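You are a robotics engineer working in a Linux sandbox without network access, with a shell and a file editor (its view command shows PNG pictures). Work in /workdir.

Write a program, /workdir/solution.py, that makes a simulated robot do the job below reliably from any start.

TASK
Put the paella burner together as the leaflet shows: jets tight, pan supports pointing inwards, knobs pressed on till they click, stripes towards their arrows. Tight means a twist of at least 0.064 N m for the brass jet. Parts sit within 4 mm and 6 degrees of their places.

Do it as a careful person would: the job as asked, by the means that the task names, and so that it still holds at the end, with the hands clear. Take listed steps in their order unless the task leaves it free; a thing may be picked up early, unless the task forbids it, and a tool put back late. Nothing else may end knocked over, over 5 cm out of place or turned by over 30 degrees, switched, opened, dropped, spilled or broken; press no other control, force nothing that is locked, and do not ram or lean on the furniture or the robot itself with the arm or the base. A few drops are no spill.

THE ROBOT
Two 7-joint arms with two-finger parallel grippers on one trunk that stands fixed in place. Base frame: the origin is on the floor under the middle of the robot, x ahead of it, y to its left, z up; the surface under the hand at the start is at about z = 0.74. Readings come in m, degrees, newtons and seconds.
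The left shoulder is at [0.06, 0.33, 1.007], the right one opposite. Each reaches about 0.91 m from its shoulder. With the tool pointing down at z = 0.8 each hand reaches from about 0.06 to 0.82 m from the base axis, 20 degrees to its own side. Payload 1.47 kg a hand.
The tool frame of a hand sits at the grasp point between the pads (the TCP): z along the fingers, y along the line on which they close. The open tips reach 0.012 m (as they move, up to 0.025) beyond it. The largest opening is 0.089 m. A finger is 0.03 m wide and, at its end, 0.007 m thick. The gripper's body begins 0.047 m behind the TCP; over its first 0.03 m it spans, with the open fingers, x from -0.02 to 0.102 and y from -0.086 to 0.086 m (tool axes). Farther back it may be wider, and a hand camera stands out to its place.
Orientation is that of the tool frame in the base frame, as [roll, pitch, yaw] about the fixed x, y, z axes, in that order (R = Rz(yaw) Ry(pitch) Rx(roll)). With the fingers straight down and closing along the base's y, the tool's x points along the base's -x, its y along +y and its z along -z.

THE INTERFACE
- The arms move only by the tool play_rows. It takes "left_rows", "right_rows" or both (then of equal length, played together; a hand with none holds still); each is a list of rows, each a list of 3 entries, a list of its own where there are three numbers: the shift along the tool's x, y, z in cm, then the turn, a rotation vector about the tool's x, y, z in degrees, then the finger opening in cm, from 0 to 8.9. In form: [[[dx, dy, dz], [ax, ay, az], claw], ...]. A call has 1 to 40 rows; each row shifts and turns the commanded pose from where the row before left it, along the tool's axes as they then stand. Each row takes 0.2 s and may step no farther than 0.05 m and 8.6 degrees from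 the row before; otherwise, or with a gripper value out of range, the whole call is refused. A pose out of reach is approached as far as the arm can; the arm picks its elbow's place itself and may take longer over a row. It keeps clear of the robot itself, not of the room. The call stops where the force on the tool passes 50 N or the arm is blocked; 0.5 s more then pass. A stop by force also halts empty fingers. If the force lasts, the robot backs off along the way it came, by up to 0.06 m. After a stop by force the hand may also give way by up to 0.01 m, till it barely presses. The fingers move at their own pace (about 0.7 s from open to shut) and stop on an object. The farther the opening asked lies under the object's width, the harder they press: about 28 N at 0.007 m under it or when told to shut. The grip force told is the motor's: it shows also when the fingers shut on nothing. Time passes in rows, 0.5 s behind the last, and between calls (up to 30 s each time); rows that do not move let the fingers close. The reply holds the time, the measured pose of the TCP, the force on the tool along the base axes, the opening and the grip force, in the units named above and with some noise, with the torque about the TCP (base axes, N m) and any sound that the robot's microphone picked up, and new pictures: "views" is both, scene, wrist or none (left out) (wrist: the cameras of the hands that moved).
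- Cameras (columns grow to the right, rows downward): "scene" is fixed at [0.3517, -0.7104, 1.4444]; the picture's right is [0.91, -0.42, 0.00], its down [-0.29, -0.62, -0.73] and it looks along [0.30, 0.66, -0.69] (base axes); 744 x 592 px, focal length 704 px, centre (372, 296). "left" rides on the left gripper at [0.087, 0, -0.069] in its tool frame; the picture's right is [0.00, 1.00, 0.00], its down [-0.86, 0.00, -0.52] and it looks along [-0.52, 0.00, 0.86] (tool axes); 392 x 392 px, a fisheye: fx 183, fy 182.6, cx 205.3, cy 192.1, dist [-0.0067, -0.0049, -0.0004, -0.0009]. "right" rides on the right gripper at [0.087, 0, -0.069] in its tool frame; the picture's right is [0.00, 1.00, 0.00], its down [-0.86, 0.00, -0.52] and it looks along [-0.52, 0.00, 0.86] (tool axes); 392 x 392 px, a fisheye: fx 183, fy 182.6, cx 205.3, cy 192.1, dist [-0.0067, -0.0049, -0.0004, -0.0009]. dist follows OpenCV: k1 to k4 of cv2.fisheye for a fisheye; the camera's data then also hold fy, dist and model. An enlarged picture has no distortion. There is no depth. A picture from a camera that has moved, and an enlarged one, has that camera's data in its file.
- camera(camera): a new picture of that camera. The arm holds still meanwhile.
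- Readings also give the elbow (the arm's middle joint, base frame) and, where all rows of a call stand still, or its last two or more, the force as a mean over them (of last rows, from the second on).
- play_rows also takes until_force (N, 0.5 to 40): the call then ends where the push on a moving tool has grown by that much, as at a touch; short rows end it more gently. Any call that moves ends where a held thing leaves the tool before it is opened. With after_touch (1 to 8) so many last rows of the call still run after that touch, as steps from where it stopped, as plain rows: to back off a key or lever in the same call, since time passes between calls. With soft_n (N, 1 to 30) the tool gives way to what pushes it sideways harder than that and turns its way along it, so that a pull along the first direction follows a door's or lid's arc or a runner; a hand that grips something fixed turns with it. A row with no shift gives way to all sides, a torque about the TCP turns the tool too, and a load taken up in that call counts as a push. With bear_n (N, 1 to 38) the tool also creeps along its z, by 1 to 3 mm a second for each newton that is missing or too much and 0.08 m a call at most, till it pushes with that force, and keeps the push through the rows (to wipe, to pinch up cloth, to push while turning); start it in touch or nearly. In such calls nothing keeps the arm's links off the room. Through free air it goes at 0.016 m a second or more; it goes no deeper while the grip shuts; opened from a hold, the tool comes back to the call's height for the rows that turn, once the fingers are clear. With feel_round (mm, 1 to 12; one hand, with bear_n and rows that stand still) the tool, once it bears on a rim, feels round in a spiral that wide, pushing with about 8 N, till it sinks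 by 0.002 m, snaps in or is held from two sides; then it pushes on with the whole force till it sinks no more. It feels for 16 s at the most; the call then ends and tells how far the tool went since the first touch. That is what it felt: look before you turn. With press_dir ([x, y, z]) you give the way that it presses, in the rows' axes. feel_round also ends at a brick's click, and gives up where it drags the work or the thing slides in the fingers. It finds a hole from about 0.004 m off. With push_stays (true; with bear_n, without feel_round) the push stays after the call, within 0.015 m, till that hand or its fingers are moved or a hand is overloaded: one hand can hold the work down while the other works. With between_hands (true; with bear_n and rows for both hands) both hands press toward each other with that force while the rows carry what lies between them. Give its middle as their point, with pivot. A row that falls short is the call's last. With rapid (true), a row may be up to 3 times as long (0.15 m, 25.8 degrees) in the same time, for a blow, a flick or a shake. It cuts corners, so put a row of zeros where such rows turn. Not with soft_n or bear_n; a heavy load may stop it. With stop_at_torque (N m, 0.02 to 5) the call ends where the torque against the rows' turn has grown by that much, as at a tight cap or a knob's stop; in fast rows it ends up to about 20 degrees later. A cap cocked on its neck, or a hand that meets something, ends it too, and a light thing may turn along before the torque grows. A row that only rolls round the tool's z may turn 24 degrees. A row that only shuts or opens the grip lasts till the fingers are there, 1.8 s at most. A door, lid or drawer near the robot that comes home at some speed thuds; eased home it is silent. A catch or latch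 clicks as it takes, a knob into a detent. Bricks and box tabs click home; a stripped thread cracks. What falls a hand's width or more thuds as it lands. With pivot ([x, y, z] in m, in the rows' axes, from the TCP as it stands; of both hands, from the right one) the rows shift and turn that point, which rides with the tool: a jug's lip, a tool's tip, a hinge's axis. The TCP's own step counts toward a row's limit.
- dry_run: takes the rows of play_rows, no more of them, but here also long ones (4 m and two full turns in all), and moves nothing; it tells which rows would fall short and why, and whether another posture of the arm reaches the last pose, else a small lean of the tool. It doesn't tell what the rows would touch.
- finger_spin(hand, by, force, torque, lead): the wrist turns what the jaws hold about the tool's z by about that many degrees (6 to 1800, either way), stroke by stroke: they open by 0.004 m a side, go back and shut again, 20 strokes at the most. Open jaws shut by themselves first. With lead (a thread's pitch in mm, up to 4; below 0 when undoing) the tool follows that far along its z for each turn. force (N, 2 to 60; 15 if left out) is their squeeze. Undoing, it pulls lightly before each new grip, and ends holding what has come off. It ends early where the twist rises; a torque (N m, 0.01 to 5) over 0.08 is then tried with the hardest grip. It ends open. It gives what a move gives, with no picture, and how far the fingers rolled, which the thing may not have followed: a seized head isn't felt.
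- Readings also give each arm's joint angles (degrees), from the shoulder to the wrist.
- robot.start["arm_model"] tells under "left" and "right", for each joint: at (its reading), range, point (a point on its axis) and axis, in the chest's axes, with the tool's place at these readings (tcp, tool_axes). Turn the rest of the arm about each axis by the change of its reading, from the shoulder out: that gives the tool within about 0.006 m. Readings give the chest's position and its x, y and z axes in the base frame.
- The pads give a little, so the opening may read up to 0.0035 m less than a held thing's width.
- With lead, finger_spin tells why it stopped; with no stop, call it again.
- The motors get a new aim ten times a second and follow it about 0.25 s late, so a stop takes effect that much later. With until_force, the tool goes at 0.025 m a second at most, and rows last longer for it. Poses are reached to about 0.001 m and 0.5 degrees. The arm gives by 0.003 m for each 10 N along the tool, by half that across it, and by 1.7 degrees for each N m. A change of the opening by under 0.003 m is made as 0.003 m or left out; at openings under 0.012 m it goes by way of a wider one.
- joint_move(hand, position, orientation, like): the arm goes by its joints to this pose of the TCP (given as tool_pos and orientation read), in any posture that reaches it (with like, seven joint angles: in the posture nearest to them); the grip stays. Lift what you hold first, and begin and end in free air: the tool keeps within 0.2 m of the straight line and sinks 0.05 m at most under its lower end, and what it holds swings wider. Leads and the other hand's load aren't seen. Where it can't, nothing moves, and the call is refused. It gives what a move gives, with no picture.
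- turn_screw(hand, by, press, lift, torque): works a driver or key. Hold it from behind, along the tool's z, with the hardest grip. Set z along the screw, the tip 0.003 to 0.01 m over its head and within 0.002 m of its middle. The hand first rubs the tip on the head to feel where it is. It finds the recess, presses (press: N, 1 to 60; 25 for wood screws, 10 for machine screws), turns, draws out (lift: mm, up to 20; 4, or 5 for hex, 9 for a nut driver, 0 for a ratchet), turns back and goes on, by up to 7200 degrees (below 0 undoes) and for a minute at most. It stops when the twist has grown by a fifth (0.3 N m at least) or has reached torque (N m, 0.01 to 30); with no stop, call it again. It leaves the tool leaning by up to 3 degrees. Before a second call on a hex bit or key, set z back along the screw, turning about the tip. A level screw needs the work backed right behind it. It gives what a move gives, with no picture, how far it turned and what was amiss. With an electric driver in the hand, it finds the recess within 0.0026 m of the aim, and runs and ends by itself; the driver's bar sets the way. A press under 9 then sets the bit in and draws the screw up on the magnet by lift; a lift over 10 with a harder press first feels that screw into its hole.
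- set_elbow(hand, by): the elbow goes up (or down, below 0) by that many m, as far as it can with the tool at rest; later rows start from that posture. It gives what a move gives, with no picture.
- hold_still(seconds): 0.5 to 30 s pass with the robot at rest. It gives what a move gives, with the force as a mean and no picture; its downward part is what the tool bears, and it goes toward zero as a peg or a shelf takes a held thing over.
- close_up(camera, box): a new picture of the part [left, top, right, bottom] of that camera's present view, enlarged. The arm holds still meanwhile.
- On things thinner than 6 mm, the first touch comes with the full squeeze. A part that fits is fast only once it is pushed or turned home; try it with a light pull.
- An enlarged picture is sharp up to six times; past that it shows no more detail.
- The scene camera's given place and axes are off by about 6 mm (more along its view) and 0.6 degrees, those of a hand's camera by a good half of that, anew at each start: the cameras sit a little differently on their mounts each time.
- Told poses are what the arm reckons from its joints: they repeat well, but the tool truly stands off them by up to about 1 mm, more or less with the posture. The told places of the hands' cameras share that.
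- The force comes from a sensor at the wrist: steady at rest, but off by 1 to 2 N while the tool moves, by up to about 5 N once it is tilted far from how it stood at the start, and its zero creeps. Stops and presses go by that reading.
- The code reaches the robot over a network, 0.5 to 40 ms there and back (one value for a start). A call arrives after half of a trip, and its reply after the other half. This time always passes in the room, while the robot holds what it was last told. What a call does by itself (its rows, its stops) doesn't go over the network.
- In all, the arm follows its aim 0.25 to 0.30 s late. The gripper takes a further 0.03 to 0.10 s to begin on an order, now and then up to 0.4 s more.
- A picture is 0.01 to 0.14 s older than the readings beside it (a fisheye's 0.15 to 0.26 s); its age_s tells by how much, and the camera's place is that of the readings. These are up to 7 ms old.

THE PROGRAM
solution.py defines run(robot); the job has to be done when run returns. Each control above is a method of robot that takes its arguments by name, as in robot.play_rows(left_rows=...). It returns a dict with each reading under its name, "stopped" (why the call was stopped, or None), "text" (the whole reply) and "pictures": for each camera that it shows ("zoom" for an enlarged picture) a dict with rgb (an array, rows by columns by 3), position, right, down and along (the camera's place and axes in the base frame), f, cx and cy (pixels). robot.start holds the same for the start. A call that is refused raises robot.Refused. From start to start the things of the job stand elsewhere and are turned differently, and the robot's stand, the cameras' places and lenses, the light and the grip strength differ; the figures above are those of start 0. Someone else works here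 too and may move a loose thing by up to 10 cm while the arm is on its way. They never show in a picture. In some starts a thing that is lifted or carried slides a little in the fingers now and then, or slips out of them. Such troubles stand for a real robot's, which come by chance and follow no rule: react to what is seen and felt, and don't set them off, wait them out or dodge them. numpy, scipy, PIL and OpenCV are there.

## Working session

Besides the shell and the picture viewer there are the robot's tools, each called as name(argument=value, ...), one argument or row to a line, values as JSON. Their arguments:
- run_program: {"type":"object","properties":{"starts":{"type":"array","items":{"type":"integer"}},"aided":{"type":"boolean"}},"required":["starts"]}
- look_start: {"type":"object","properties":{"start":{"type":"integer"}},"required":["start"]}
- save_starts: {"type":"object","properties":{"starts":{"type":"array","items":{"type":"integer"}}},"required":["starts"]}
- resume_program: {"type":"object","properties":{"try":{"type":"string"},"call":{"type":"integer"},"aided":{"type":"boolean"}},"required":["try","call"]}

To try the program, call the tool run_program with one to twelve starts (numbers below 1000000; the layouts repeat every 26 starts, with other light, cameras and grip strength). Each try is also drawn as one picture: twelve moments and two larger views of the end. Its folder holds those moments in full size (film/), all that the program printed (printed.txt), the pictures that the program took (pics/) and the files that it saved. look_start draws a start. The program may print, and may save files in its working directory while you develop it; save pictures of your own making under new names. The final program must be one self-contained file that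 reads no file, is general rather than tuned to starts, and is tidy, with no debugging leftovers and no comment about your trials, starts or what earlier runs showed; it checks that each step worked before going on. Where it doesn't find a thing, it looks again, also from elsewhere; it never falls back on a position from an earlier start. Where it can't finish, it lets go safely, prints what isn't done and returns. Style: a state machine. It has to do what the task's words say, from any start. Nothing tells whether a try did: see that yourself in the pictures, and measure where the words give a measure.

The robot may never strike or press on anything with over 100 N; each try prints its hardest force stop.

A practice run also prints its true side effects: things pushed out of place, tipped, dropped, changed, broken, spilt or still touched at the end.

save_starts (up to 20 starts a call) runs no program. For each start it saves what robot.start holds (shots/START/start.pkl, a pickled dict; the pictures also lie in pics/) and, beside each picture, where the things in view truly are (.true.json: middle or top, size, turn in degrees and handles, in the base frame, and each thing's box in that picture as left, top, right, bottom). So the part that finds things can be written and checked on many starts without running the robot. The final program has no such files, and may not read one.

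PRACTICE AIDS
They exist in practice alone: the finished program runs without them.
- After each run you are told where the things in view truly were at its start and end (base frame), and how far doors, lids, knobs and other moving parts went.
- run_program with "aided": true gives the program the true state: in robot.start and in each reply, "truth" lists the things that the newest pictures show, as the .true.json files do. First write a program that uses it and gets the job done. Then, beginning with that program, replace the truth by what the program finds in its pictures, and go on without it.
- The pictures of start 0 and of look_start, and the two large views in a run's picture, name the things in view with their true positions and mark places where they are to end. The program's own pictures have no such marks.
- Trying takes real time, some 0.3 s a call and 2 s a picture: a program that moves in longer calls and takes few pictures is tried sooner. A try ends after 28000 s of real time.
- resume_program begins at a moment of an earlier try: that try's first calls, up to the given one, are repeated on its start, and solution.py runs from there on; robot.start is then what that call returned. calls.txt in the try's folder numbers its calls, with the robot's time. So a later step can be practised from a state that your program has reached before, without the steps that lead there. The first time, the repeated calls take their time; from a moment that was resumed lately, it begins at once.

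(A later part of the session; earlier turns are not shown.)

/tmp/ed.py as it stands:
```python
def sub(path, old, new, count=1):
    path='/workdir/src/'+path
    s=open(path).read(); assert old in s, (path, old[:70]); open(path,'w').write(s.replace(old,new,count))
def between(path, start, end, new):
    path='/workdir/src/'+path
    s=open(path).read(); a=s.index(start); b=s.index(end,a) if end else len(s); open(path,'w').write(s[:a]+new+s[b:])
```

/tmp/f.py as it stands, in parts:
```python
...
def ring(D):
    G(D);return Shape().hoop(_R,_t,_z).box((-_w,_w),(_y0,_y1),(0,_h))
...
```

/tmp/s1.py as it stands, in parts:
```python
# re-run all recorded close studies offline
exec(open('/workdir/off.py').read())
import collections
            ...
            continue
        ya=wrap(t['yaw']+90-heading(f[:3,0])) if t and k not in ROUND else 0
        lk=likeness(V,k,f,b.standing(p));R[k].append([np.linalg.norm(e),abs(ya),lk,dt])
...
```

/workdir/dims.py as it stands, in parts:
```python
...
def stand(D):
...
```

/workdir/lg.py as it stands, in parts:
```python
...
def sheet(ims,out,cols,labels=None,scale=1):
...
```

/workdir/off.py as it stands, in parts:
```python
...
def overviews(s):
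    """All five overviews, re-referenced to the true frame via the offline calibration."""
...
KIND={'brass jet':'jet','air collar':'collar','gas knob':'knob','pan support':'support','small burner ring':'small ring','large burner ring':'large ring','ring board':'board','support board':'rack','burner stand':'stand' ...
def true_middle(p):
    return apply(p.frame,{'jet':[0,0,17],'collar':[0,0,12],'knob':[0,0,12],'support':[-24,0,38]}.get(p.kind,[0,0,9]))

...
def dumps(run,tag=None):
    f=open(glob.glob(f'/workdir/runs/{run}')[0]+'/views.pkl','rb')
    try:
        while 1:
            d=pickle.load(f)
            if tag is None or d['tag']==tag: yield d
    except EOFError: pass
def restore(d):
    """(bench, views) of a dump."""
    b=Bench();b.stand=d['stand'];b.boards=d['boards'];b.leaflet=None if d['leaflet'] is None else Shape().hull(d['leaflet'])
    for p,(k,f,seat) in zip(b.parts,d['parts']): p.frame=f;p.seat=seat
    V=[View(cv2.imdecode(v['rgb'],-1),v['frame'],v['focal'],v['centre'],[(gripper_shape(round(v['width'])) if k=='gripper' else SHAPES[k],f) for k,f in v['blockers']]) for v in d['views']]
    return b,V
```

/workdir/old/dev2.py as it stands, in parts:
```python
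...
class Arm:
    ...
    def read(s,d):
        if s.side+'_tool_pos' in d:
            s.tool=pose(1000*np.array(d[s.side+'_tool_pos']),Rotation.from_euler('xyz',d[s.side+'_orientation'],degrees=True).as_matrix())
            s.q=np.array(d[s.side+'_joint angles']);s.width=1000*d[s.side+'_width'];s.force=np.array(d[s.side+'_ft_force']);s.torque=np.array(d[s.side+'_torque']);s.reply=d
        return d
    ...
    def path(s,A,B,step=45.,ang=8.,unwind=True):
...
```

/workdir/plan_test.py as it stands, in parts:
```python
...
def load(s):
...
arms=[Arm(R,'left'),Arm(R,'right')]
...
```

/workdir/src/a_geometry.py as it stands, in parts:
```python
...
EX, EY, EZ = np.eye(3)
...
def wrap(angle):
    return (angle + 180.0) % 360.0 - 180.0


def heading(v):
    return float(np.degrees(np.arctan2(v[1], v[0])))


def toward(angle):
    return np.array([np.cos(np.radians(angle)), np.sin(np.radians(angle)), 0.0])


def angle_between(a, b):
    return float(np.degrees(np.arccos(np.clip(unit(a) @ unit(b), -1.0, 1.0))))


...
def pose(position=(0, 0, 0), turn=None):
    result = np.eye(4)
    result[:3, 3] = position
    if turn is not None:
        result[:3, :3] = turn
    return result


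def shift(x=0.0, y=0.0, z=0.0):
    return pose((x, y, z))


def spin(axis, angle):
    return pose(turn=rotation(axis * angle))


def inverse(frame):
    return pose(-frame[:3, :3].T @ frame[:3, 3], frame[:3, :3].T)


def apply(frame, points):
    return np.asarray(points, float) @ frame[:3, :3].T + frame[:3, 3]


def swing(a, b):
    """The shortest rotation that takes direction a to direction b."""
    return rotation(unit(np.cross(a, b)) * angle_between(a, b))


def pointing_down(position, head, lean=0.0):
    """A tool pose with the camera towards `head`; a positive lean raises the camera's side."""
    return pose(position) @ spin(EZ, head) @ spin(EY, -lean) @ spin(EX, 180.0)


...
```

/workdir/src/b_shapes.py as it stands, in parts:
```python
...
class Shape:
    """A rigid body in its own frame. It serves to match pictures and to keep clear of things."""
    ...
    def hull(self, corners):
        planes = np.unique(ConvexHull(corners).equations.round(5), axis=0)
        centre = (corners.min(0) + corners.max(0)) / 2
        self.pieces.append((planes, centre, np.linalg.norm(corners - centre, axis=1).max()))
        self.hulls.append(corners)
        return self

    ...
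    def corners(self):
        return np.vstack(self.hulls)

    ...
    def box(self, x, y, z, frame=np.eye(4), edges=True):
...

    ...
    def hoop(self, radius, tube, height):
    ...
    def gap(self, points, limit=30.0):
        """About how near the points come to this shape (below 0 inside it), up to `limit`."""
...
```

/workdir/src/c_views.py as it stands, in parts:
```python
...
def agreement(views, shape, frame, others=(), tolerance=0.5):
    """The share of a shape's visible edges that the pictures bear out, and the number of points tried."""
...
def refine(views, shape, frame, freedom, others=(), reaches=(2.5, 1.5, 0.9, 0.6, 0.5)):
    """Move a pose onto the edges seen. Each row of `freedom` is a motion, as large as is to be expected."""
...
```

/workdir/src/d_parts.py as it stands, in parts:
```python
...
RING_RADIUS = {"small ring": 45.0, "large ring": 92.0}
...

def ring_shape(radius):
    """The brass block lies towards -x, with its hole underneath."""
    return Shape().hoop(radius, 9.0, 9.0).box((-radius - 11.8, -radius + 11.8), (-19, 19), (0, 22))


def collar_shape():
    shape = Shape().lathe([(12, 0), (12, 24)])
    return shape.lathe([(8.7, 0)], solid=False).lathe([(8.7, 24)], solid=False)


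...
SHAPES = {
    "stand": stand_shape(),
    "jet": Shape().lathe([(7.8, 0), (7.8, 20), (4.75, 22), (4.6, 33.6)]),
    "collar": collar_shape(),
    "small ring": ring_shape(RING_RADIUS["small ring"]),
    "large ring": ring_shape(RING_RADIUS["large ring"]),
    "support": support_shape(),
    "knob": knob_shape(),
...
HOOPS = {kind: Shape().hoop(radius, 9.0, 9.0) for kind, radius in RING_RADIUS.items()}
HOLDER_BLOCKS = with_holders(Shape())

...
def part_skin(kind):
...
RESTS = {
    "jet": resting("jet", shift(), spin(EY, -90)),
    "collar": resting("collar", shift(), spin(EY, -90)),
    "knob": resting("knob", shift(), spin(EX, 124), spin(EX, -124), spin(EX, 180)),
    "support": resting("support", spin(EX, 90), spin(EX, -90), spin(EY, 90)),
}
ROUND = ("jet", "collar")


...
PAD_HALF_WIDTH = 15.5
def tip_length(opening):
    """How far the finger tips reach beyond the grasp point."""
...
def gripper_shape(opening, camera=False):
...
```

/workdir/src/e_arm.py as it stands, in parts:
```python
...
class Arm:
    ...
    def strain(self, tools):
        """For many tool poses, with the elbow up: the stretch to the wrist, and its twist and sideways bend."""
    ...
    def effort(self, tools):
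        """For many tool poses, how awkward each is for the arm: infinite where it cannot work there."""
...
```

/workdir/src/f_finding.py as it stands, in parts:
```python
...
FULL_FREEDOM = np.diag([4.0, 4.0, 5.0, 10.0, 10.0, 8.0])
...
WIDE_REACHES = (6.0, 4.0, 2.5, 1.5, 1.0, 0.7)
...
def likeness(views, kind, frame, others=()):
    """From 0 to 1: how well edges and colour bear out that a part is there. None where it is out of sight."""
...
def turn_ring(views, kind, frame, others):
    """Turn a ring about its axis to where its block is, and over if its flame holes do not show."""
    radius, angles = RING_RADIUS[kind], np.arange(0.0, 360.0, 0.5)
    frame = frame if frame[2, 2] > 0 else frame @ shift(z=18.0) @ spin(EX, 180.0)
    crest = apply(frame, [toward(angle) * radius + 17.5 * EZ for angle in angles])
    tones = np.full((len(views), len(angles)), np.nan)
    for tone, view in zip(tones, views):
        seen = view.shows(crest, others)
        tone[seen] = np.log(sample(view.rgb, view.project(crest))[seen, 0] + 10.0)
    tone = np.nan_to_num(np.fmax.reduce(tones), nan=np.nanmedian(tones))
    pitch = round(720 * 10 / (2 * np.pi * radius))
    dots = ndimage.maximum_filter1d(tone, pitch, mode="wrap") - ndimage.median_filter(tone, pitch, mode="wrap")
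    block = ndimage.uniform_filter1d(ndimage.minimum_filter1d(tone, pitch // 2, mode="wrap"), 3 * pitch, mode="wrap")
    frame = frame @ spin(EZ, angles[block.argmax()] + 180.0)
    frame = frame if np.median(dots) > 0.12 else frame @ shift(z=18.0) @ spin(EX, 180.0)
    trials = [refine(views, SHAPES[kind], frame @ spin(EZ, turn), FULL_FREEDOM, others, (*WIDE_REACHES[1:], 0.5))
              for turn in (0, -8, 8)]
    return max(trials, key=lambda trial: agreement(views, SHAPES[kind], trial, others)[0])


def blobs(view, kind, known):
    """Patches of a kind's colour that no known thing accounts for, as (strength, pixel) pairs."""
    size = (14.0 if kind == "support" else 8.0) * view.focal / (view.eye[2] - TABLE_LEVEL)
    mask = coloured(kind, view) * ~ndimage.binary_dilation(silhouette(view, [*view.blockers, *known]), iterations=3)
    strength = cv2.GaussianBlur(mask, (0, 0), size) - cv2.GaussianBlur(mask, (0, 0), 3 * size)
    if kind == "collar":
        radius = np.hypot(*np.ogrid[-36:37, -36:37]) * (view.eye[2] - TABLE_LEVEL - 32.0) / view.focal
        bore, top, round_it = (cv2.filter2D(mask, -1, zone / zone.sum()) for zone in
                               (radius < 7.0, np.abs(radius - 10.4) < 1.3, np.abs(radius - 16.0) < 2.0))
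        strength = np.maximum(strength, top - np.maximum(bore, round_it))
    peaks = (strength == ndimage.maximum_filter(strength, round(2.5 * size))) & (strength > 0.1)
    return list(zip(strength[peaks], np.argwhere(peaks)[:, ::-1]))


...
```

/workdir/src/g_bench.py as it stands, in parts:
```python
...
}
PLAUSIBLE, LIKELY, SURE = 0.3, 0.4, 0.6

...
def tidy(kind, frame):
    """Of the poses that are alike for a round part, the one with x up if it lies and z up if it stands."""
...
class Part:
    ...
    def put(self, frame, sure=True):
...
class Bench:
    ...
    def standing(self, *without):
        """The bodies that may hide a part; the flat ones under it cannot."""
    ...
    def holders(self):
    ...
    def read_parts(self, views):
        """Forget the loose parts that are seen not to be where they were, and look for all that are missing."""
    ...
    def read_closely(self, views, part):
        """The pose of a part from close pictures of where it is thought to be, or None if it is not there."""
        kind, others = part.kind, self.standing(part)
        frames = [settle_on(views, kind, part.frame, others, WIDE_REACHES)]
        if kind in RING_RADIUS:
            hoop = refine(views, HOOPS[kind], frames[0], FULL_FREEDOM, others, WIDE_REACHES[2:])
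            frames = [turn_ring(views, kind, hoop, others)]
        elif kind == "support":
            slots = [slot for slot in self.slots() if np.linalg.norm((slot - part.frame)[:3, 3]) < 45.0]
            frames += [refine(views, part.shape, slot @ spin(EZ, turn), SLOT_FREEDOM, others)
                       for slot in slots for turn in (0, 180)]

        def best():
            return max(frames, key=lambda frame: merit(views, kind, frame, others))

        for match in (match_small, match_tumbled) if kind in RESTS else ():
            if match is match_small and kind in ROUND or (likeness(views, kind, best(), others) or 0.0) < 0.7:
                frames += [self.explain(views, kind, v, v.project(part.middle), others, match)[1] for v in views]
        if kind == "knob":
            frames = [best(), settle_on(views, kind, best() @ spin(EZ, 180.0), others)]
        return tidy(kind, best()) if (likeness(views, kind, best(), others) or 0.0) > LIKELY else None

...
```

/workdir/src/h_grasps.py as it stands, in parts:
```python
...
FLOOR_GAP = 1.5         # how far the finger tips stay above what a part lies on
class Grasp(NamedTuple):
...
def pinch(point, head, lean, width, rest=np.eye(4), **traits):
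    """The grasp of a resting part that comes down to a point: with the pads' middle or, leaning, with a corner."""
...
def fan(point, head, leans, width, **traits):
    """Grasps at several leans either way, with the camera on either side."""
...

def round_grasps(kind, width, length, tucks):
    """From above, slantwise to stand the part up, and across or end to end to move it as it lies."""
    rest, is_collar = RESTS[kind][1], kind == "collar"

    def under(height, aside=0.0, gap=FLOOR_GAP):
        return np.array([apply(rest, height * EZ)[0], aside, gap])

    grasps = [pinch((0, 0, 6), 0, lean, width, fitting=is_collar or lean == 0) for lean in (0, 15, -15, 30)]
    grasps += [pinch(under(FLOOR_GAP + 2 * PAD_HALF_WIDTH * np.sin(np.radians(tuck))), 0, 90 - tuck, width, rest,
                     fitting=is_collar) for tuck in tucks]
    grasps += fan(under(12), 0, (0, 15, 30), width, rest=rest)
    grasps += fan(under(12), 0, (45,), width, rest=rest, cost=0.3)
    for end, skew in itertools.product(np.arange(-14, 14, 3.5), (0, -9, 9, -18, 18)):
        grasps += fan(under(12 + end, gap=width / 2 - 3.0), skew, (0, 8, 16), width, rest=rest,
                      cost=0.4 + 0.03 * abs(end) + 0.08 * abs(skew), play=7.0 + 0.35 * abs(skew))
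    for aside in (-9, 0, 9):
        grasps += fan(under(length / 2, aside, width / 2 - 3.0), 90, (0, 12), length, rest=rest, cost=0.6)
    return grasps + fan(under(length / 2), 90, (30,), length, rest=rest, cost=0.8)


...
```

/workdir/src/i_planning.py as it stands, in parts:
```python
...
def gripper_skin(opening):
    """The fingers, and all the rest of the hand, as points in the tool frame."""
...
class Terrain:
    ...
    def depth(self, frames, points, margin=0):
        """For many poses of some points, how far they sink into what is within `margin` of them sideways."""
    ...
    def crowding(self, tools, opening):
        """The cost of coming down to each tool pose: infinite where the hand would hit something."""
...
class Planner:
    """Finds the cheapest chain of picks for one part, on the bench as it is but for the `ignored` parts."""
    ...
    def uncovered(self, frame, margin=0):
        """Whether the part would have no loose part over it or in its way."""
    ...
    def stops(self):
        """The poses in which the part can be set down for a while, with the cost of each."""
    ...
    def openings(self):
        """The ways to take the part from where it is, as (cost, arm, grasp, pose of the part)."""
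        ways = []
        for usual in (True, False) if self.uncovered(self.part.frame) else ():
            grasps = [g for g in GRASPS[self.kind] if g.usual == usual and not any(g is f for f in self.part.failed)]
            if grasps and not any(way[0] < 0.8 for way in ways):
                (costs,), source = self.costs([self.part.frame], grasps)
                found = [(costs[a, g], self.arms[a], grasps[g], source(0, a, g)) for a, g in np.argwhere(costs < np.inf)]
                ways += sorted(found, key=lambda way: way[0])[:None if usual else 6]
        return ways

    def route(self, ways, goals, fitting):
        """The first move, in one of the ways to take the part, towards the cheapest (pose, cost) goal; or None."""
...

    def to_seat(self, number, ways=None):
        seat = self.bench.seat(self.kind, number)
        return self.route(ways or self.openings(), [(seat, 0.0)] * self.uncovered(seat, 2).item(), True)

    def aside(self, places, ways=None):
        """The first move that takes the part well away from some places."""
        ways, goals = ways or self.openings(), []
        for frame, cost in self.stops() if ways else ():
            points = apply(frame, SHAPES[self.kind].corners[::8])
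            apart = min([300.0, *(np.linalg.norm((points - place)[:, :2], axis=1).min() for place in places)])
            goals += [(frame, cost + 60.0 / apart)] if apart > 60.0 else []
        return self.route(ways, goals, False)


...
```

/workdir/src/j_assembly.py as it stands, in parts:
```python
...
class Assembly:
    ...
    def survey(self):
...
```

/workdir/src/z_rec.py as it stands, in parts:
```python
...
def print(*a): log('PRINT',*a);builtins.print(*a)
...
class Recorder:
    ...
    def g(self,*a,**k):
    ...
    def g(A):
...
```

```bash
cd /workdir && sed -i "s/ya=wrap(t\['yaw'\]+90-heading/ya=wrap(t['yaw']+90*(k!='support')-heading/" /tmp/s1.py && python - <<'E'
exec(open('/tmp/ed.py').read())
between('f_finding.py','    block = ndimage.uniform_filter1d','def blobs(','''    block = ndimage.uniform_filter1d(ndimage.minimum_filter1d(tone, pitch // 2, mode="wrap"), 3 * pitch, mode="wrap")
    peaks = np.flatnonzero(block == ndimage.maximum_filter1d(block, 4 * pitch, mode="wrap"))
    side_up = shift() if np.median(dots) > 0.12 else shift(z=18.0) @ spin(EX, 180.0)
    trials = [refine(views, SHAPES[kind], frame @ spin(EZ, angle + turn) @ side_up, FULL_FREEDOM, others, WIDE_REACHES[1:])
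              for angle in angles[peaks[np.argsort(-block[peaks])[:3]]] for turn in (180, 172, 188)]
    return max(trials, key=lambda trial: agreement(views, BLOCKS[kind], trial, others, 0.9)[0]
               + agreement(views, SHAPES[kind], trial, others)[0])


''')
between('d_parts.py','def ring_shape','def collar_shape','''def block_shape(radius):
    """A ring's brass block. It lies towards -x, with its hole underneath."""
    return Shape().box((-radius - 11.8, -radius + 11.8), (-19, 19), (0, 22))


''')
sub('d_parts.py','''    "small ring": ring_shape(RING_RADIUS["small ring"]),
    "large ring": ring_shape(RING_RADIUS["large ring"]),
''','''    **{kind: block_shape(radius).hoop(radius, 9.0, 9.0) for kind, radius in RING_RADIUS.items()},
''')
sub('d_parts.py',"HOLDER_BLOCKS =","BLOCKS = {kind: block_shape(radius) for kind, radius in RING_RADIUS.items()}\nHOLDER_BLOCKS =")
sub('g_bench.py',"or 0.0) > LIKELY else None","or 0.0) > SURE else None")
sub('g_bench.py',"0.3, 0.4, 0.6","0.3, 0.4, 0.58")
E
cat > /tmp/s2.py <<'E'
# re-run the first survey of recorded runs
exec(open('/workdir/off.py').read())
half=int(sys.argv[2])
for i,run in enumerate(sorted(glob.glob('runs/'+sys.argv[1]))):
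    if i%2!=half: continue
    s=int(run.split('start')[1]);d=next(dumps(run[5:],'parts'));b,V=restore(d)
    for p in b.parts:p.put(None)
    t0=time.time();b.read_parts(V);o=[]
    for p in b.parts:
        T=[t for t in true_things(s%26) if KIND.get(t['name'])==p.kind]
        if p.frame is None: o.append(p.kind+'?');continue
        t=min(T,key=lambda t:np.linalg.norm(np.array(t['centre'])*1000-true_middle(p)));e=np.linalg.norm(np.array(t['centre'])*1000-true_middle(p))
        ya=abs(wrap(t['yaw']+90-heading(p.frame[:3,0]))) if 'ring' in p.kind else 0
        if e>6 or not p.sure or ya>8: o.append(f'{p.kind}:{e:.0f}/{ya:.0f}{"" if p.sure else "~"}')
    print(run[5:],round(time.time()-t0),*o)
E
python /tmp/s1.py '02[12]_*' ring;  (python /tmp/s2.py '02[12]_*' 0 >/tmp/o1 2>&1 & python /tmp/s2.py '02[12]_*' 1 > /tmp/o2 2>&1; wait); cat /tmp/o1 /tmp/o2
```

```text
small ring 12 median [1.38, 0.36, 0.91, 1.36] min like 0.9 max t 1.8
large ring 39 median [0.97, 0.27, 0.86, 1.63] min like 0.69 max t 2.0
021_start16 19 knob:12/0
021_start25 32 jet:1/0~
022_start0 17 large ring:2/63
022_start17 20
022_start22 19
022_start5 37 jet:2/0~
022_start7 14
021_start2 34
021_start4 31 jet:1/0~
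022_start14 28 jet:1/0~
022_start21 32 jet:3/0~ jet:11/0
022_start3 30 jet:2/0~
022_start6 33 jet:8/0~ jet:1/0~
022_start9 36 collar:11/0~
```

```bash
cd /workdir && cat plan_test.py && ls v/*.pkl | wc -l
```

```text
import sys; sys.path.insert(0,'/workdir')
from off import *
class R:
    start=pickle.load(open('/workdir/shots/0/start.pkl','rb'))
def load(s):
    st,(boards,leaf),parts=pickle.load(open(f'/workdir/v/bench{s}.pkl','rb'))
    b=Bench();b.stand=st;b.boards=boards;b.leaflet=None if leaf is None else Shape().hull(leaf)
    for p,(k,f) in zip(b.parts,parts): p.frame=f
    for kind,LL in (('jet',(1,21,23)),('collar',(0,17))):
        if s in LL:
            for p,t in zip([p for p in b.parts if p.kind==kind],[t for t in true_things(s) if kind in t['name']]):
                p.frame=tidy(kind,pose(np.array(t['centre'])*1000)@spin(EZ,t['yaw'])@spin(EY,t['tilt'])@shift(z=-17 if kind=='jet' else -12))
    return b
arms=[Arm(R,'left'),Arm(R,'right')]
if __name__=='__main__':
  for s in map(int,sys.argv[1:]):
    b=load(s);o=f'{s}';t0=time.time();n=0;tm=0
    while b.next_seat() and n<45:
        k,num=b.next_seat();t1=time.time();m=next_move(b,arms);n+=1;tm=max(tm,time.time()-t1)
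        if not m:
            o+=f' STUCK:{k}';p=[p for p in b.loose() if p.kind==k][0];p.seat=num;p.frame=b.seat(k,num);continue
        fit=m.fits
        gi=[i for i,g in enumerate(GRASPS[m.part.kind]) if g is m.grasp][0]
        o+=f" {m.part.kind[:2]}{m.arm.side[0].upper()}{gi}"+(f"!{m.cost:.1f}" if fit else '*' if m.part.kind!=k else '')
        m.part.frame=tidy(m.part.kind,m.target)
        if fit: m.part.seat=num
    print(o,f'n{n} {time.time()-t0:.0f}s/{tm:.0f}',flush=True)
52
```

```bash
cd /workdir && python - <<'E'
exec(open('/tmp/ed.py').read())
between('h_grasps.py','def round_grasps',None,'''def all_round(point, closing, width, depth, cost):
    """Grasps from all sides that close along one axis, with the finger tips so far beyond a point."""
    frame = pose(point, swing(EY, closing))
    return [Grasp(frame @ spin(EY, angle) @ spin(EZ, side) @ shift(z=depth - tip_length(width)), width, cost=cost)
            for angle in range(0, 360, 15) for side in (0, 180)]


def under(rest, point, gap=FLOOR_GAP):
    """The place just over the floor under a point of a resting part."""
    return apply(rest, point) * (1, 1, 0) + gap * EZ


def round_grasps(kind, width, length, tucks):
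    """From above, slantwise to stand the part up, and across or end to end to move it as it lies."""
    rest, is_collar, shallow = RESTS[kind][1], kind == "collar", width / 2 - 3.0
    grasps = [pinch((0, 0, 6), 0, lean, width, fitting=is_collar or lean == 0) for lean in (0, 15, -15, 30)]
    for tuck in tucks:
        corner = under(rest, EZ * (FLOOR_GAP + 2 * PAD_HALF_WIDTH * np.sin(np.radians(tuck))))
        grasps += [pinch(corner, 0, 90 - tuck, width, rest, fitting=is_collar)]
    grasps += fan(under(rest, 12 * EZ), 0, (0, 15, 30), width, rest=rest)
    for end, skew in itertools.product(np.arange(-14, 14, 3.5), (0, -9, 9, -18, 18)):
        grasps += fan(under(rest, (12 + end) * EZ, shallow), skew, (0, 8, 16), width, rest=rest,
                      cost=0.4 + 0.03 * abs(end) + 0.08 * abs(skew), play=7.0 + 0.35 * abs(skew))
    for aside in (-9, 0, 9):
        grasps += fan(under(rest, (0, aside, length / 2), shallow), 90, (0, 12), length, rest=rest, cost=0.6)
    grasps += fan(under(rest, EZ * length / 2), 90, (30, 45), length, rest=rest, cost=0.8)
    for roll, height in itertools.product((0, -14, 14, -28, 28), (6, 12, 18)):
        grasps += all_round(height * EZ, toward(90 + roll), width, 3.0, cost=0.8 + 0.04 * abs(roll))
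    return grasps


def ring_grasps(radius):
    """By the block, or by the tube just to move the ring. Far from the heavy block it tips in the fingers."""
    grasps = fan((-radius, 0, 3), 90, (0, 12, 24), 23.6, fitting=True)
    bow = PAD_HALF_WIDTH ** 2 / (2 * (radius - 9.0))
    for rest, angle in itertools.product((shift(), UPSIDE_DOWN), range(-135, 136, 45)):
        point = apply(rest, (radius - bow / 2) * toward(angle)) * (1, 1, 0) + apply(rest, 9 * EZ) - 6 * EZ
        grasps += fan(point, heading(point) + 90, (0, 20), 18.0 + bow, rest=rest,
                      cost=0.25 + (radius / 92 * (135 - abs(angle)) / 60) ** 2)
    return grasps


def support_grasps():
    """By the faces or end to end, slantwise to stand up one that lies, and any way to free a fallen one."""
    *flat, back = RESTS["support"]
    grasps = fan((-4, 0, 46), 0, (0, 15, 30, 42), 9.4, fitting=True)
    grasps += [Grasp(pointing_down((-24, 0, 70), head, lean) @ shift(z=12 - tip_length(63.2)), 63.2, True, 0.1)
               for head in (90, -90) for lean in (0, 15, -15, 30, -30, 42)]
    for rest in flat:
        grasps += fan(under(rest, 38 * EZ), 90, (0, 20), 15.4, rest=rest)
        grasps += [pinch(under(rest, (-24, 0, 67)), heading(-side * rest[:3, 2]), side * lean, 63.2, rest,
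                         fitting=True, cost=0.3) for side, lean in ((1, 45), (1, 56), (-1, 36))]
    grasps += [pinch(under(back, (0, 0, 58)), heading(-side * back[:3, 2]), side * lean, 9.4, back,
                     fitting=True, cost=0.2) for side, lean in ((1, 45), (1, 56), (-1, 36))]
    grasps += fan(under(back, 48 * EZ), 0, (0, 20), 9.4, rest=back)
    for point in ((0, 0, 28), (0, 0, 50), (-8, 0, 64), (-30, 0, 70)):
        grasps += all_round(point, EY, 9.4, 6.0, cost=0.5)
    for point, closing, width in (((0, 0, 22), EX, 15.4), ((0, 0, 36), EX, 15.4), ((-33, 0, 68), EZ, 14.2)):
        grasps += all_round(point, closing, width, 2.5, cost=0.7)
    return grasps


def knob_grasps():
    """By the ridge, or by the rim just to move the knob or to right it."""
    grasps = fan((0, 0, 11), 0, (0, 15, 30), 9.6, fitting=True)
    grasps += [pinch((0, 0, 2), head, lean, 30.0, cost=0.25) for head in range(0, 360, 20) for lean in (0, 15)]
    for rest in RESTS["knob"][1:]:
        grasps += fan(under(rest, 6 * EZ), 90, (0, 20, 38, 48, 58), 30.0, rest=rest, cost=0.25)
    for point, closing, width in ((5 * EZ, EX, 30.0), (5 * EZ, EY, 30.0), (17 * EZ, EY, 9.6)):
        grasps += all_round(point, closing, width, 4.0, cost=0.7)
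    return grasps


def passes(kind, grasp):
    """Whether the open hand gets to a grasp without meeting the part itself."""
    points = apply(inverse(grasp.frame), part_skin(kind))
    return gripper_shape(grasp.opening, True).gap(np.vstack([points + back * EZ for back in (0, 20, 40)]), 2.0) > 0.5


GRASPS = {kind: [grasp for grasp in grasps if passes(kind, grasp)] for kind, grasps in {
    "jet": round_grasps("jet", 15.6, 33.6, tucks=(32,)),
    "collar": round_grasps("collar", 24.0, 24.0, tucks=(32, 42)),
    **{kind: ring_grasps(radius) for kind, radius in RING_RADIUS.items()},
    "support": support_grasps(),
    "knob": knob_grasps(),
}.items()}
''')
sub('d_parts.py','ROUND = ("jet", "collar")','ROUND = ("jet", "collar")\nUPSIDE_DOWN = shift(z=22.0) @ spin(EX, 180.0)      # a ring that lies on its block')
sub('i_planning.py','[:None if usual else 6]','[:None if usual else 20]')
between('i_planning.py','    def to_seat(','    def aside(','''    def to_seat(self, number):
        """The first move towards a seat. A knob that lies is first tipped onto its base somewhere."""
        seat, ways = self.bench.seat(self.kind, number), self.openings()
        if ways and self.kind == "knob" and self.part.frame[2, 2] < 0.6:
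            spots = [frame for frame, _ in self.stops() if frame[2, 2] > 0.9]
            return self.route(ways, [(spot @ shift(z=11.0) @ spin(EX, tilt), 1.0) for spot in spots for tilt in (-30, 30)], False)
        return self.route(ways, [(seat, 0.0)] * self.uncovered(seat, 2).item(), True)

''')
sub('i_planning.py','def aside(self, places, ways=None):','def aside(self, places):')
sub('i_planning.py','ways, goals = ways or self.openings(), []','ways, goals = self.openings(), []')
E
cat > /tmp/g1.py <<'E'
import time;t=time.time()
exec(open('/workdir/off.py').read());print(time.time()-t)
raw={"jet": round_grasps("jet", 15.6, 33.6, tucks=(32,)),"collar": round_grasps("collar", 24.0, 24.0, tucks=(32, 42)),**{kind: ring_grasps(radius) for kind, radius in RING_RADIUS.items()},"support": support_grasps(),"knob": knob_grasps()}
for k in raw: print(k,len(raw[k]),len(GRASPS[k]),'usual',sum(g.usual for g in GRASPS[k]),'usual dropped',[i for i,g in enumerate(raw[k]) if g.usual and not passes(k,g)])
E
python /tmp/g1.py; timeout 550 python plan_test.py 1
```

```text
2.0623795986175537
jet 1161 1161 usual 15 usual dropped []
collar 1162 1162 usual 16 usual dropped []
small ring 94 90 usual 30 usual dropped [10, 15, 48, 49]
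large ring 94 94 usual 34 usual dropped []
support 389 335 usual 53 usual dropped []
knob 244 202 usual 100 usual dropped []
1 jeR11 jeL4 jeL0!0.3 STUCK:jet coL1!0.1 coL0!0.0 smL47 smR3!0.1 laL8!0.7 suR6!0.9 suR17!0.4 suR2!0.5 suR15!0.3 knR2!0.1 knR6!0.7 n15 87s/62
```

```bash
cd /workdir && cat > /tmp/p2.py <<'E'
import sys; sys.path.insert(0,'/workdir')
from plan_test import *
b=load(1)
p=max([p for p in b.parts if p.kind=='jet'],key=lambda p:p.frame[0,3]);print(p.frame[:3,3],p.frame[:3,2],b.boards['rack'][:3,3],heading(b.boards['rack'][:3,0]),[h[:2,3] for h in b.holders()],b.stand[:3,3])
print('leaflet',b.leaflet.corners.min(0),b.leaflet.corners.max(0))
sup=[q for q in b.parts if q.kind=='support']
for ign in ((),sup):
    P=Planner(b,arms,p,ign);G=GRASPS['jet'];T=np.array([p.frame@g.frame for g in G]);e=arms[1].effort(T)
    c=np.array([P.terrain.crowding(t[None],g.opening)[0] for t,g in zip(T,G)])
    print(np.isfinite(e).sum(),np.isfinite(c).sum(),np.isfinite(e+c).sum())
    st=arms[1].strain(shift(z=60)@T)[0]
    for i in sorted(np.flatnonzero(np.isfinite(c)),key=lambda i:st[i])[:5]: print('  ',i,round(st[i]),e[i].round(1),T[i][:3,2].round(2).tolist(),T[i][2,1].round(2),G[i].width,np.round(arms[1].strain(T[i][None]))[:,0])
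d=survey(1);v=overviews(1)[-1]
sheet([v.rgb.astype(np.uint8),np.asarray(pickle.load(open('shots/1/start.pkl','rb'))['pictures']['scene']['rgb'])],'v/a.png',2)
E
python /tmp/p2.py
```

```text
[ 859.  -352.2  747.6] [-0.6  0.7  0.3] [ 675.8 -321.7  740. ] 0.26214622581782443 [array([ 720.6, -291.5]), array([ 721.2, -411.4]), array([ 790.6, -291.1]), array([ 791.2, -411.1])] [721.  -12.4 740. ]
leaflet [ 888.4 -250.6  740. ] [1089.4  163.4 1086.7]
80 195 0
   359 702 inf [0.07, 0.05, -1.0] -0.08 15.6 [699. -28.   3.]
   109 713 inf [0.07, 0.05, -1.0] -0.08 15.6 [710. -27.   3.]
   110 713 inf [0.07, 0.05, -1.0] 0.08 15.6 [710. 153.   3.]
   59 716 inf [0.07, 0.05, -1.0] -0.08 15.6 [713. -27.   3.]
   60 716 inf [0.07, 0.05, -1.0] 0.08 15.6 [713. 153.   3.]
80 232 0
   409 700 inf [0.07, 0.05, -1.0] -0.08 15.6 [696. -28.   3.]
   410 700 inf [0.07, 0.05, -1.0] 0.08 15.6 [696. 152.   3.]
   359 702 inf [0.07, 0.05, -1.0] -0.08 15.6 [699. -28.   3.]
   360 702 inf [0.07, 0.05, -1.0] 0.08 15.6 [699. 152.   3.]
   389 706 inf [0.04, 0.02, -1.0] -0.04 15.6 [702. -38.   1.]
```

View /workdir/v/a.png

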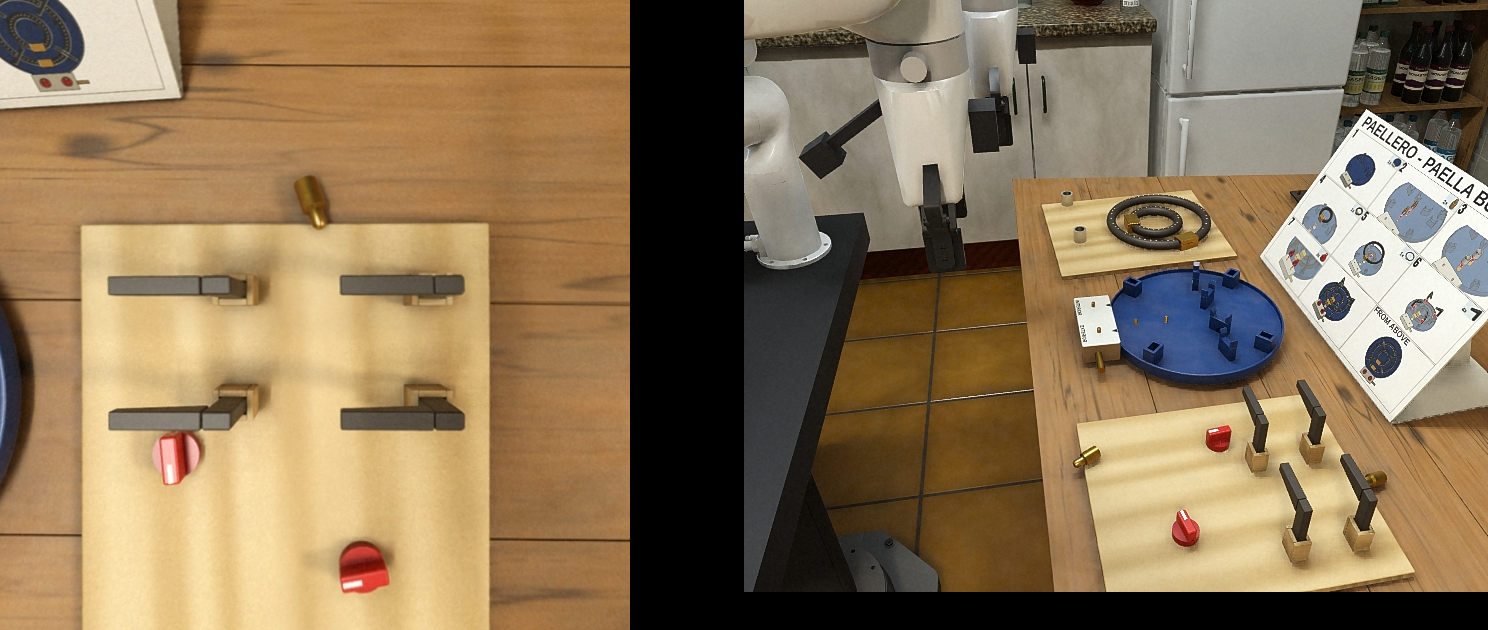

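```bash
cd /workdir && cat > /tmp/t6.py <<'E'
import sys; sys.path.insert(0,'/workdir')
from plan_test import *
for s in map(int,sys.argv[1:]):
    st,(boards,leaf),parts=pickle.load(open(f'/workdir/v/bench{s}.pkl','rb'))
    b=Bench();b.stand=st;b.boards=boards;b.leaflet=None if leaf is None else Shape().hull(leaf)
    V=overviews(s);t0=time.time();b.read_parts(V);o=[]
    for p in b.parts:
        T=[t for t in true_things(s%26) if KIND.get(t['name'])==p.kind]
        if p.frame is None: o.append(p.kind+'?');continue
        t=min(T,key=lambda t:np.linalg.norm(np.array(t['centre'])*1000-true_middle(p)));e=np.linalg.norm(np.array(t['centre'])*1000-true_middle(p))
        ya=abs(wrap(t['yaw']+90-heading(p.frame[:3,0]))) if 'ring' in p.kind else 0
        ti=angle_between(p.frame[:3,2],EZ)
        if e>6 or not p.sure or ya>8 or abs(ti-t['tilt'])>12: o.append(f'{p.kind}:{e:.0f}/{ya:.0f}/t{ti:.0f}:{t["tilt"]}{"" if p.sure else "~"}')
    print(s,round(time.time()-t0),*o,flush=True)
    pickle.dump((st,(boards,leaf),[(p.kind,p.frame) for p in b.parts]),open(f'/workdir/v/bench{s}.pkl','wb'))
E
python - <<'E'
s=open('/workdir/plan_test.py').read();a=s.index("    for kind,LL");b=s.index("    return b");open('/workdir/plan_test.py','w').write(s[:a]+s[b:])
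E
cat par.sh; ./par.sh /tmp/t6.py
```

```text
#!/bin/bash
export OMP_NUM_THREADS=1 OPENBLAS_NUM_THREADS=1
python $1 $(seq 0 2 25) > /tmp/o1 2>&1 & python $1 $(seq 1 2 25) > /tmp/o2 2>&1; wait; cat /tmp/o1 /tmp/o2 | sort -s -n -k1,1 | sed 's/  */ /g; s/\[ /[/g; s/ \]/]/g'
0 26 large ring:2/65/t2:0
1 37 jet:4/0/t149:75~
2 19
3 37 jet:2/0/t90:90~
4 35 jet:1/0/t90:90~
5 25
6 37 jet:1/0/t90:90~ jet:1/0/t90:90~
7 21
8 37 jet:2/0/t90:90~ jet:1/0/t90:90~
9 40 collar:1/0/t0:0~
10 24
11 43 jet:1/0/t90:90~
12 35 collar:3/0/t90:90~
13 16
14 18
15 31 jet:1/0/t90:90~
16 30 jet:1/0/t90:90~
17 21
18 17 large ring:1/52/t178:177
19 16 knob:0/0/t0:0~
20 25 jet:1/0/t90:90~ jet:1/0/t90:90~
21 28 jet:3/0/t90:90~ jet:2/0/t90:90~
22 20
23 31 jet:1/0/t90:90~
24 30 jet:1/0/t90:90~ jet:0/0/t90:90~
25 28 jet:2/0/t90:90~ jet:1/0/t90:90~
```

```bash
cd /workdir && python - <<'E'
import sys; sys.path.insert(0,'/workdir')
from plan_test import *
b=load(1)
p=max([p for p in b.parts if p.kind=='jet'],key=lambda p:p.frame[0,3])
t=max([t for t in true_things(1) if 'jet' in t['name']],key=lambda t:t['centre'][0]);print(t['centre'])
V=overviews(1);f=tidy('jet',pose(np.array(t['centre'])*1000)@spin(EZ,198)@spin(EY,75)@shift(z=-17));p.frame=None
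f=refine(V,SHAPES['jet'],f,FULL_FREEDOM,b.standing(),WIDE_REACHES[2:]);p.frame=tidy('jet',f);print(f[:3,3],heading(f[:3,2]),angle_between(f[:3,2],EZ),likeness(V,'jet',f,b.standing(p)))
pickle.dump((b.stand,(b.boards,b.leaflet.corners),[(p.kind,p.frame) for p in b.parts]),open('/workdir/v/bench1.pkl','wb'))
E
timeout 550 python plan_test.py 1
```

```text
[0.848, -0.34, 0.752]
[ 863.5 -333.9  747.5] -161.28084117475453 73.13137766793676 0.6373634026116906
1 jeR6 jeL4 jeL0!0.3 STUCK:jet coL1!0.1 coL0!0.0 smL46 smR3!0.2 laL8!0.7 suR6!0.9 suR17!0.4 suR2!0.5 suR15!0.3 knR2!0.1 knR6!0.7 n15 69s/50
```

```bash
cd /workdir && sed -i '/^d=survey/,$d' /tmp/p2.py && cat >> /tmp/p2.py <<'E'
for i in np.flatnonzero(np.isfinite(e)):
    if T[i][2,2]<-0.7:
        f,h=gripper_skin(G[i].opening)
        print('reach',i,e[i].round(1),T[i][:3,2].round(2).tolist(),G[i].width,'fing',P.terrain.depth(T[i][None],f,2),'hand',P.terrain.depth(T[i][None],h,4))
E
python /tmp/p2.py | head -50
```

```text
[ 863.5 -333.9  747.5] [-0.9 -0.3  0.3] [ 675.8 -321.7  740. ] 0.26214622581782443 [array([ 720.6, -291.5]), array([ 721.2, -411.4]), array([ 790.6, -291.1]), array([ 791.2, -411.1])] [721.  -12.4 740. ]
leaflet [ 888.4 -250.6  740. ] [1089.4  163.4 1086.7]
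68 380 0
   9 672 inf [0.22, 0.07, -0.97] 0.0 15.6 [670.  22.   4.]
   10 672 inf [0.22, 0.07, -0.97] 0.0 15.6 [ 670. -158.    4.]
   399 717 inf [0.0, -0.09, -1.0] 0.09 15.6 [713.  -0.   4.]
   400 717 inf [0.0, -0.09, -1.0] -0.09 15.6 [713. 180.   4.]
   379 718 inf [-0.0, -0.05, -1.0] 0.05 15.6 [714.   9.   2.]
68 380 0
   9 672 inf [0.22, 0.07, -0.97] 0.0 15.6 [670.  22.   4.]
   10 672 inf [0.22, 0.07, -0.97] 0.0 15.6 [ 670. -158.    4.]
   399 717 inf [0.0, -0.09, -1.0] 0.09 15.6 [713.  -0.   4.]
   400 717 inf [0.0, -0.09, -1.0] -0.09 15.6 [713. 180.   4.]
   379 718 inf [-0.0, -0.05, -1.0] 0.05 15.6 [714.   9.   2.]
reach 4 0.3 [0.62, 0.21, -0.75] 15.6 fing [1.4] hand [-16.6]
reach 469 0.6 [0.65, 0.22, -0.73] 15.6 fing [6.5] hand [25.8]
reach 470 0.3 [0.65, 0.22, -0.73] 15.6 fing [6.5] hand [-4.5]
reach 472 0.2 [0.45, 0.15, -0.88] 15.6 fing [4.3] hand [-19.7]
reach 517 0.6 [0.65, 0.22, -0.73] 15.6 fing [11.7] hand [24.1]
reach 518 0.3 [0.65, 0.22, -0.73] 15.6 fing [11.7] hand [-12.4]
reach 520 0.2 [0.45, 0.15, -0.88] 15.6 fing [8.9] hand [-21.4]
reach 565 0.6 [0.65, 0.22, -0.73] 15.6 fing [10.] hand [9.3]
reach 566 0.4 [0.65, 0.22, -0.73] 15.6 fing [10.] hand [-8.]
reach 568 0.2 [0.45, 0.15, -0.88] 15.6 fing [7.1] hand [-23.2]
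reach 613 0.7 [0.61, 0.34, -0.72] 15.6 fing [7.6] hand [3.6]
reach 614 0.4 [0.61, 0.34, -0.72] 15.6 fing [7.6] hand [-0.7]
reach 616 0.4 [0.4, 0.32, -0.86] 15.6 fing [4.8] hand [-22.7]
reach 661 0.7 [0.61, 0.34, -0.72] 15.6 fing [6.8] hand [5.1]
reach 662 0.4 [0.61, 0.34, -0.72] 15.6 fing [6.8] hand [5.1]
reach 664 0.3 [0.4, 0.32, -0.86] 15.6 fing [5.6] hand [-19.7]
reach 709 0.7 [0.61, 0.34, -0.72] 15.6 fing [8.5] hand [4.5]
reach 710 0.4 [0.61, 0.34, -0.72] 15.6 fing [8.5] hand [4.5]
reach 712 0.3 [0.4, 0.32, -0.86] 15.6 fing [9.6] hand [-21.4]
reach 758 0.3 [0.69, 0.11, -0.72] 15.6 fing [10.3] hand [2.8]
reach 760 0.2 [0.51, -0.01, -0.86] 15.6 fing [8.1] hand [-6.7]
reach 806 0.3 [0.69, 0.11, -0.72] 15.6 fing [15.8] hand [1.1]
reach 808 0.1 [0.51, -0.01, -0.86] 15.6 fing [13.] hand [-8.4]
reach 854 0.3 [0.69, 0.11, -0.72] 15.6 fing [14.1] hand [-1.8]
reach 856 0.1 [0.51, -0.01, -0.86] 15.6 fing [11.3] hand [-12.7]
reach 858 0.4 [0.29, -0.12, -0.95] 15.6 fing [7.8] hand [-21.2]
reach 952 0.6 [0.36, 0.47, -0.8] 15.6 fing [6.2] hand [-12.1]
reach 1000 0.5 [0.36, 0.47, -0.8] 15.6 fing [14.4] hand [-6.5]
reach 1048 0.2 [0.58, -0.16, -0.8] 15.6 fing [11.2] hand [7.4]
reach 1050 0.4 [0.37, -0.3, -0.88] 15.6 fing [14.7] hand [-1.3]
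reach 1096 0.2 [0.58, -0.16, -0.8] 15.6 fing [16.2] hand [4.4]
reach 1098 0.4 [0.37, -0.3, -0.88] 15.6 fing [13.] hand [-3.]
reach 1144 0.2 [0.58, -0.16, -0.8] 15.6 fing [14.4] hand [3.5]
reach 1146 0.3 [0.37, -0.3, -0.88] 15.6 fing [11.2] hand [-3.9]
```

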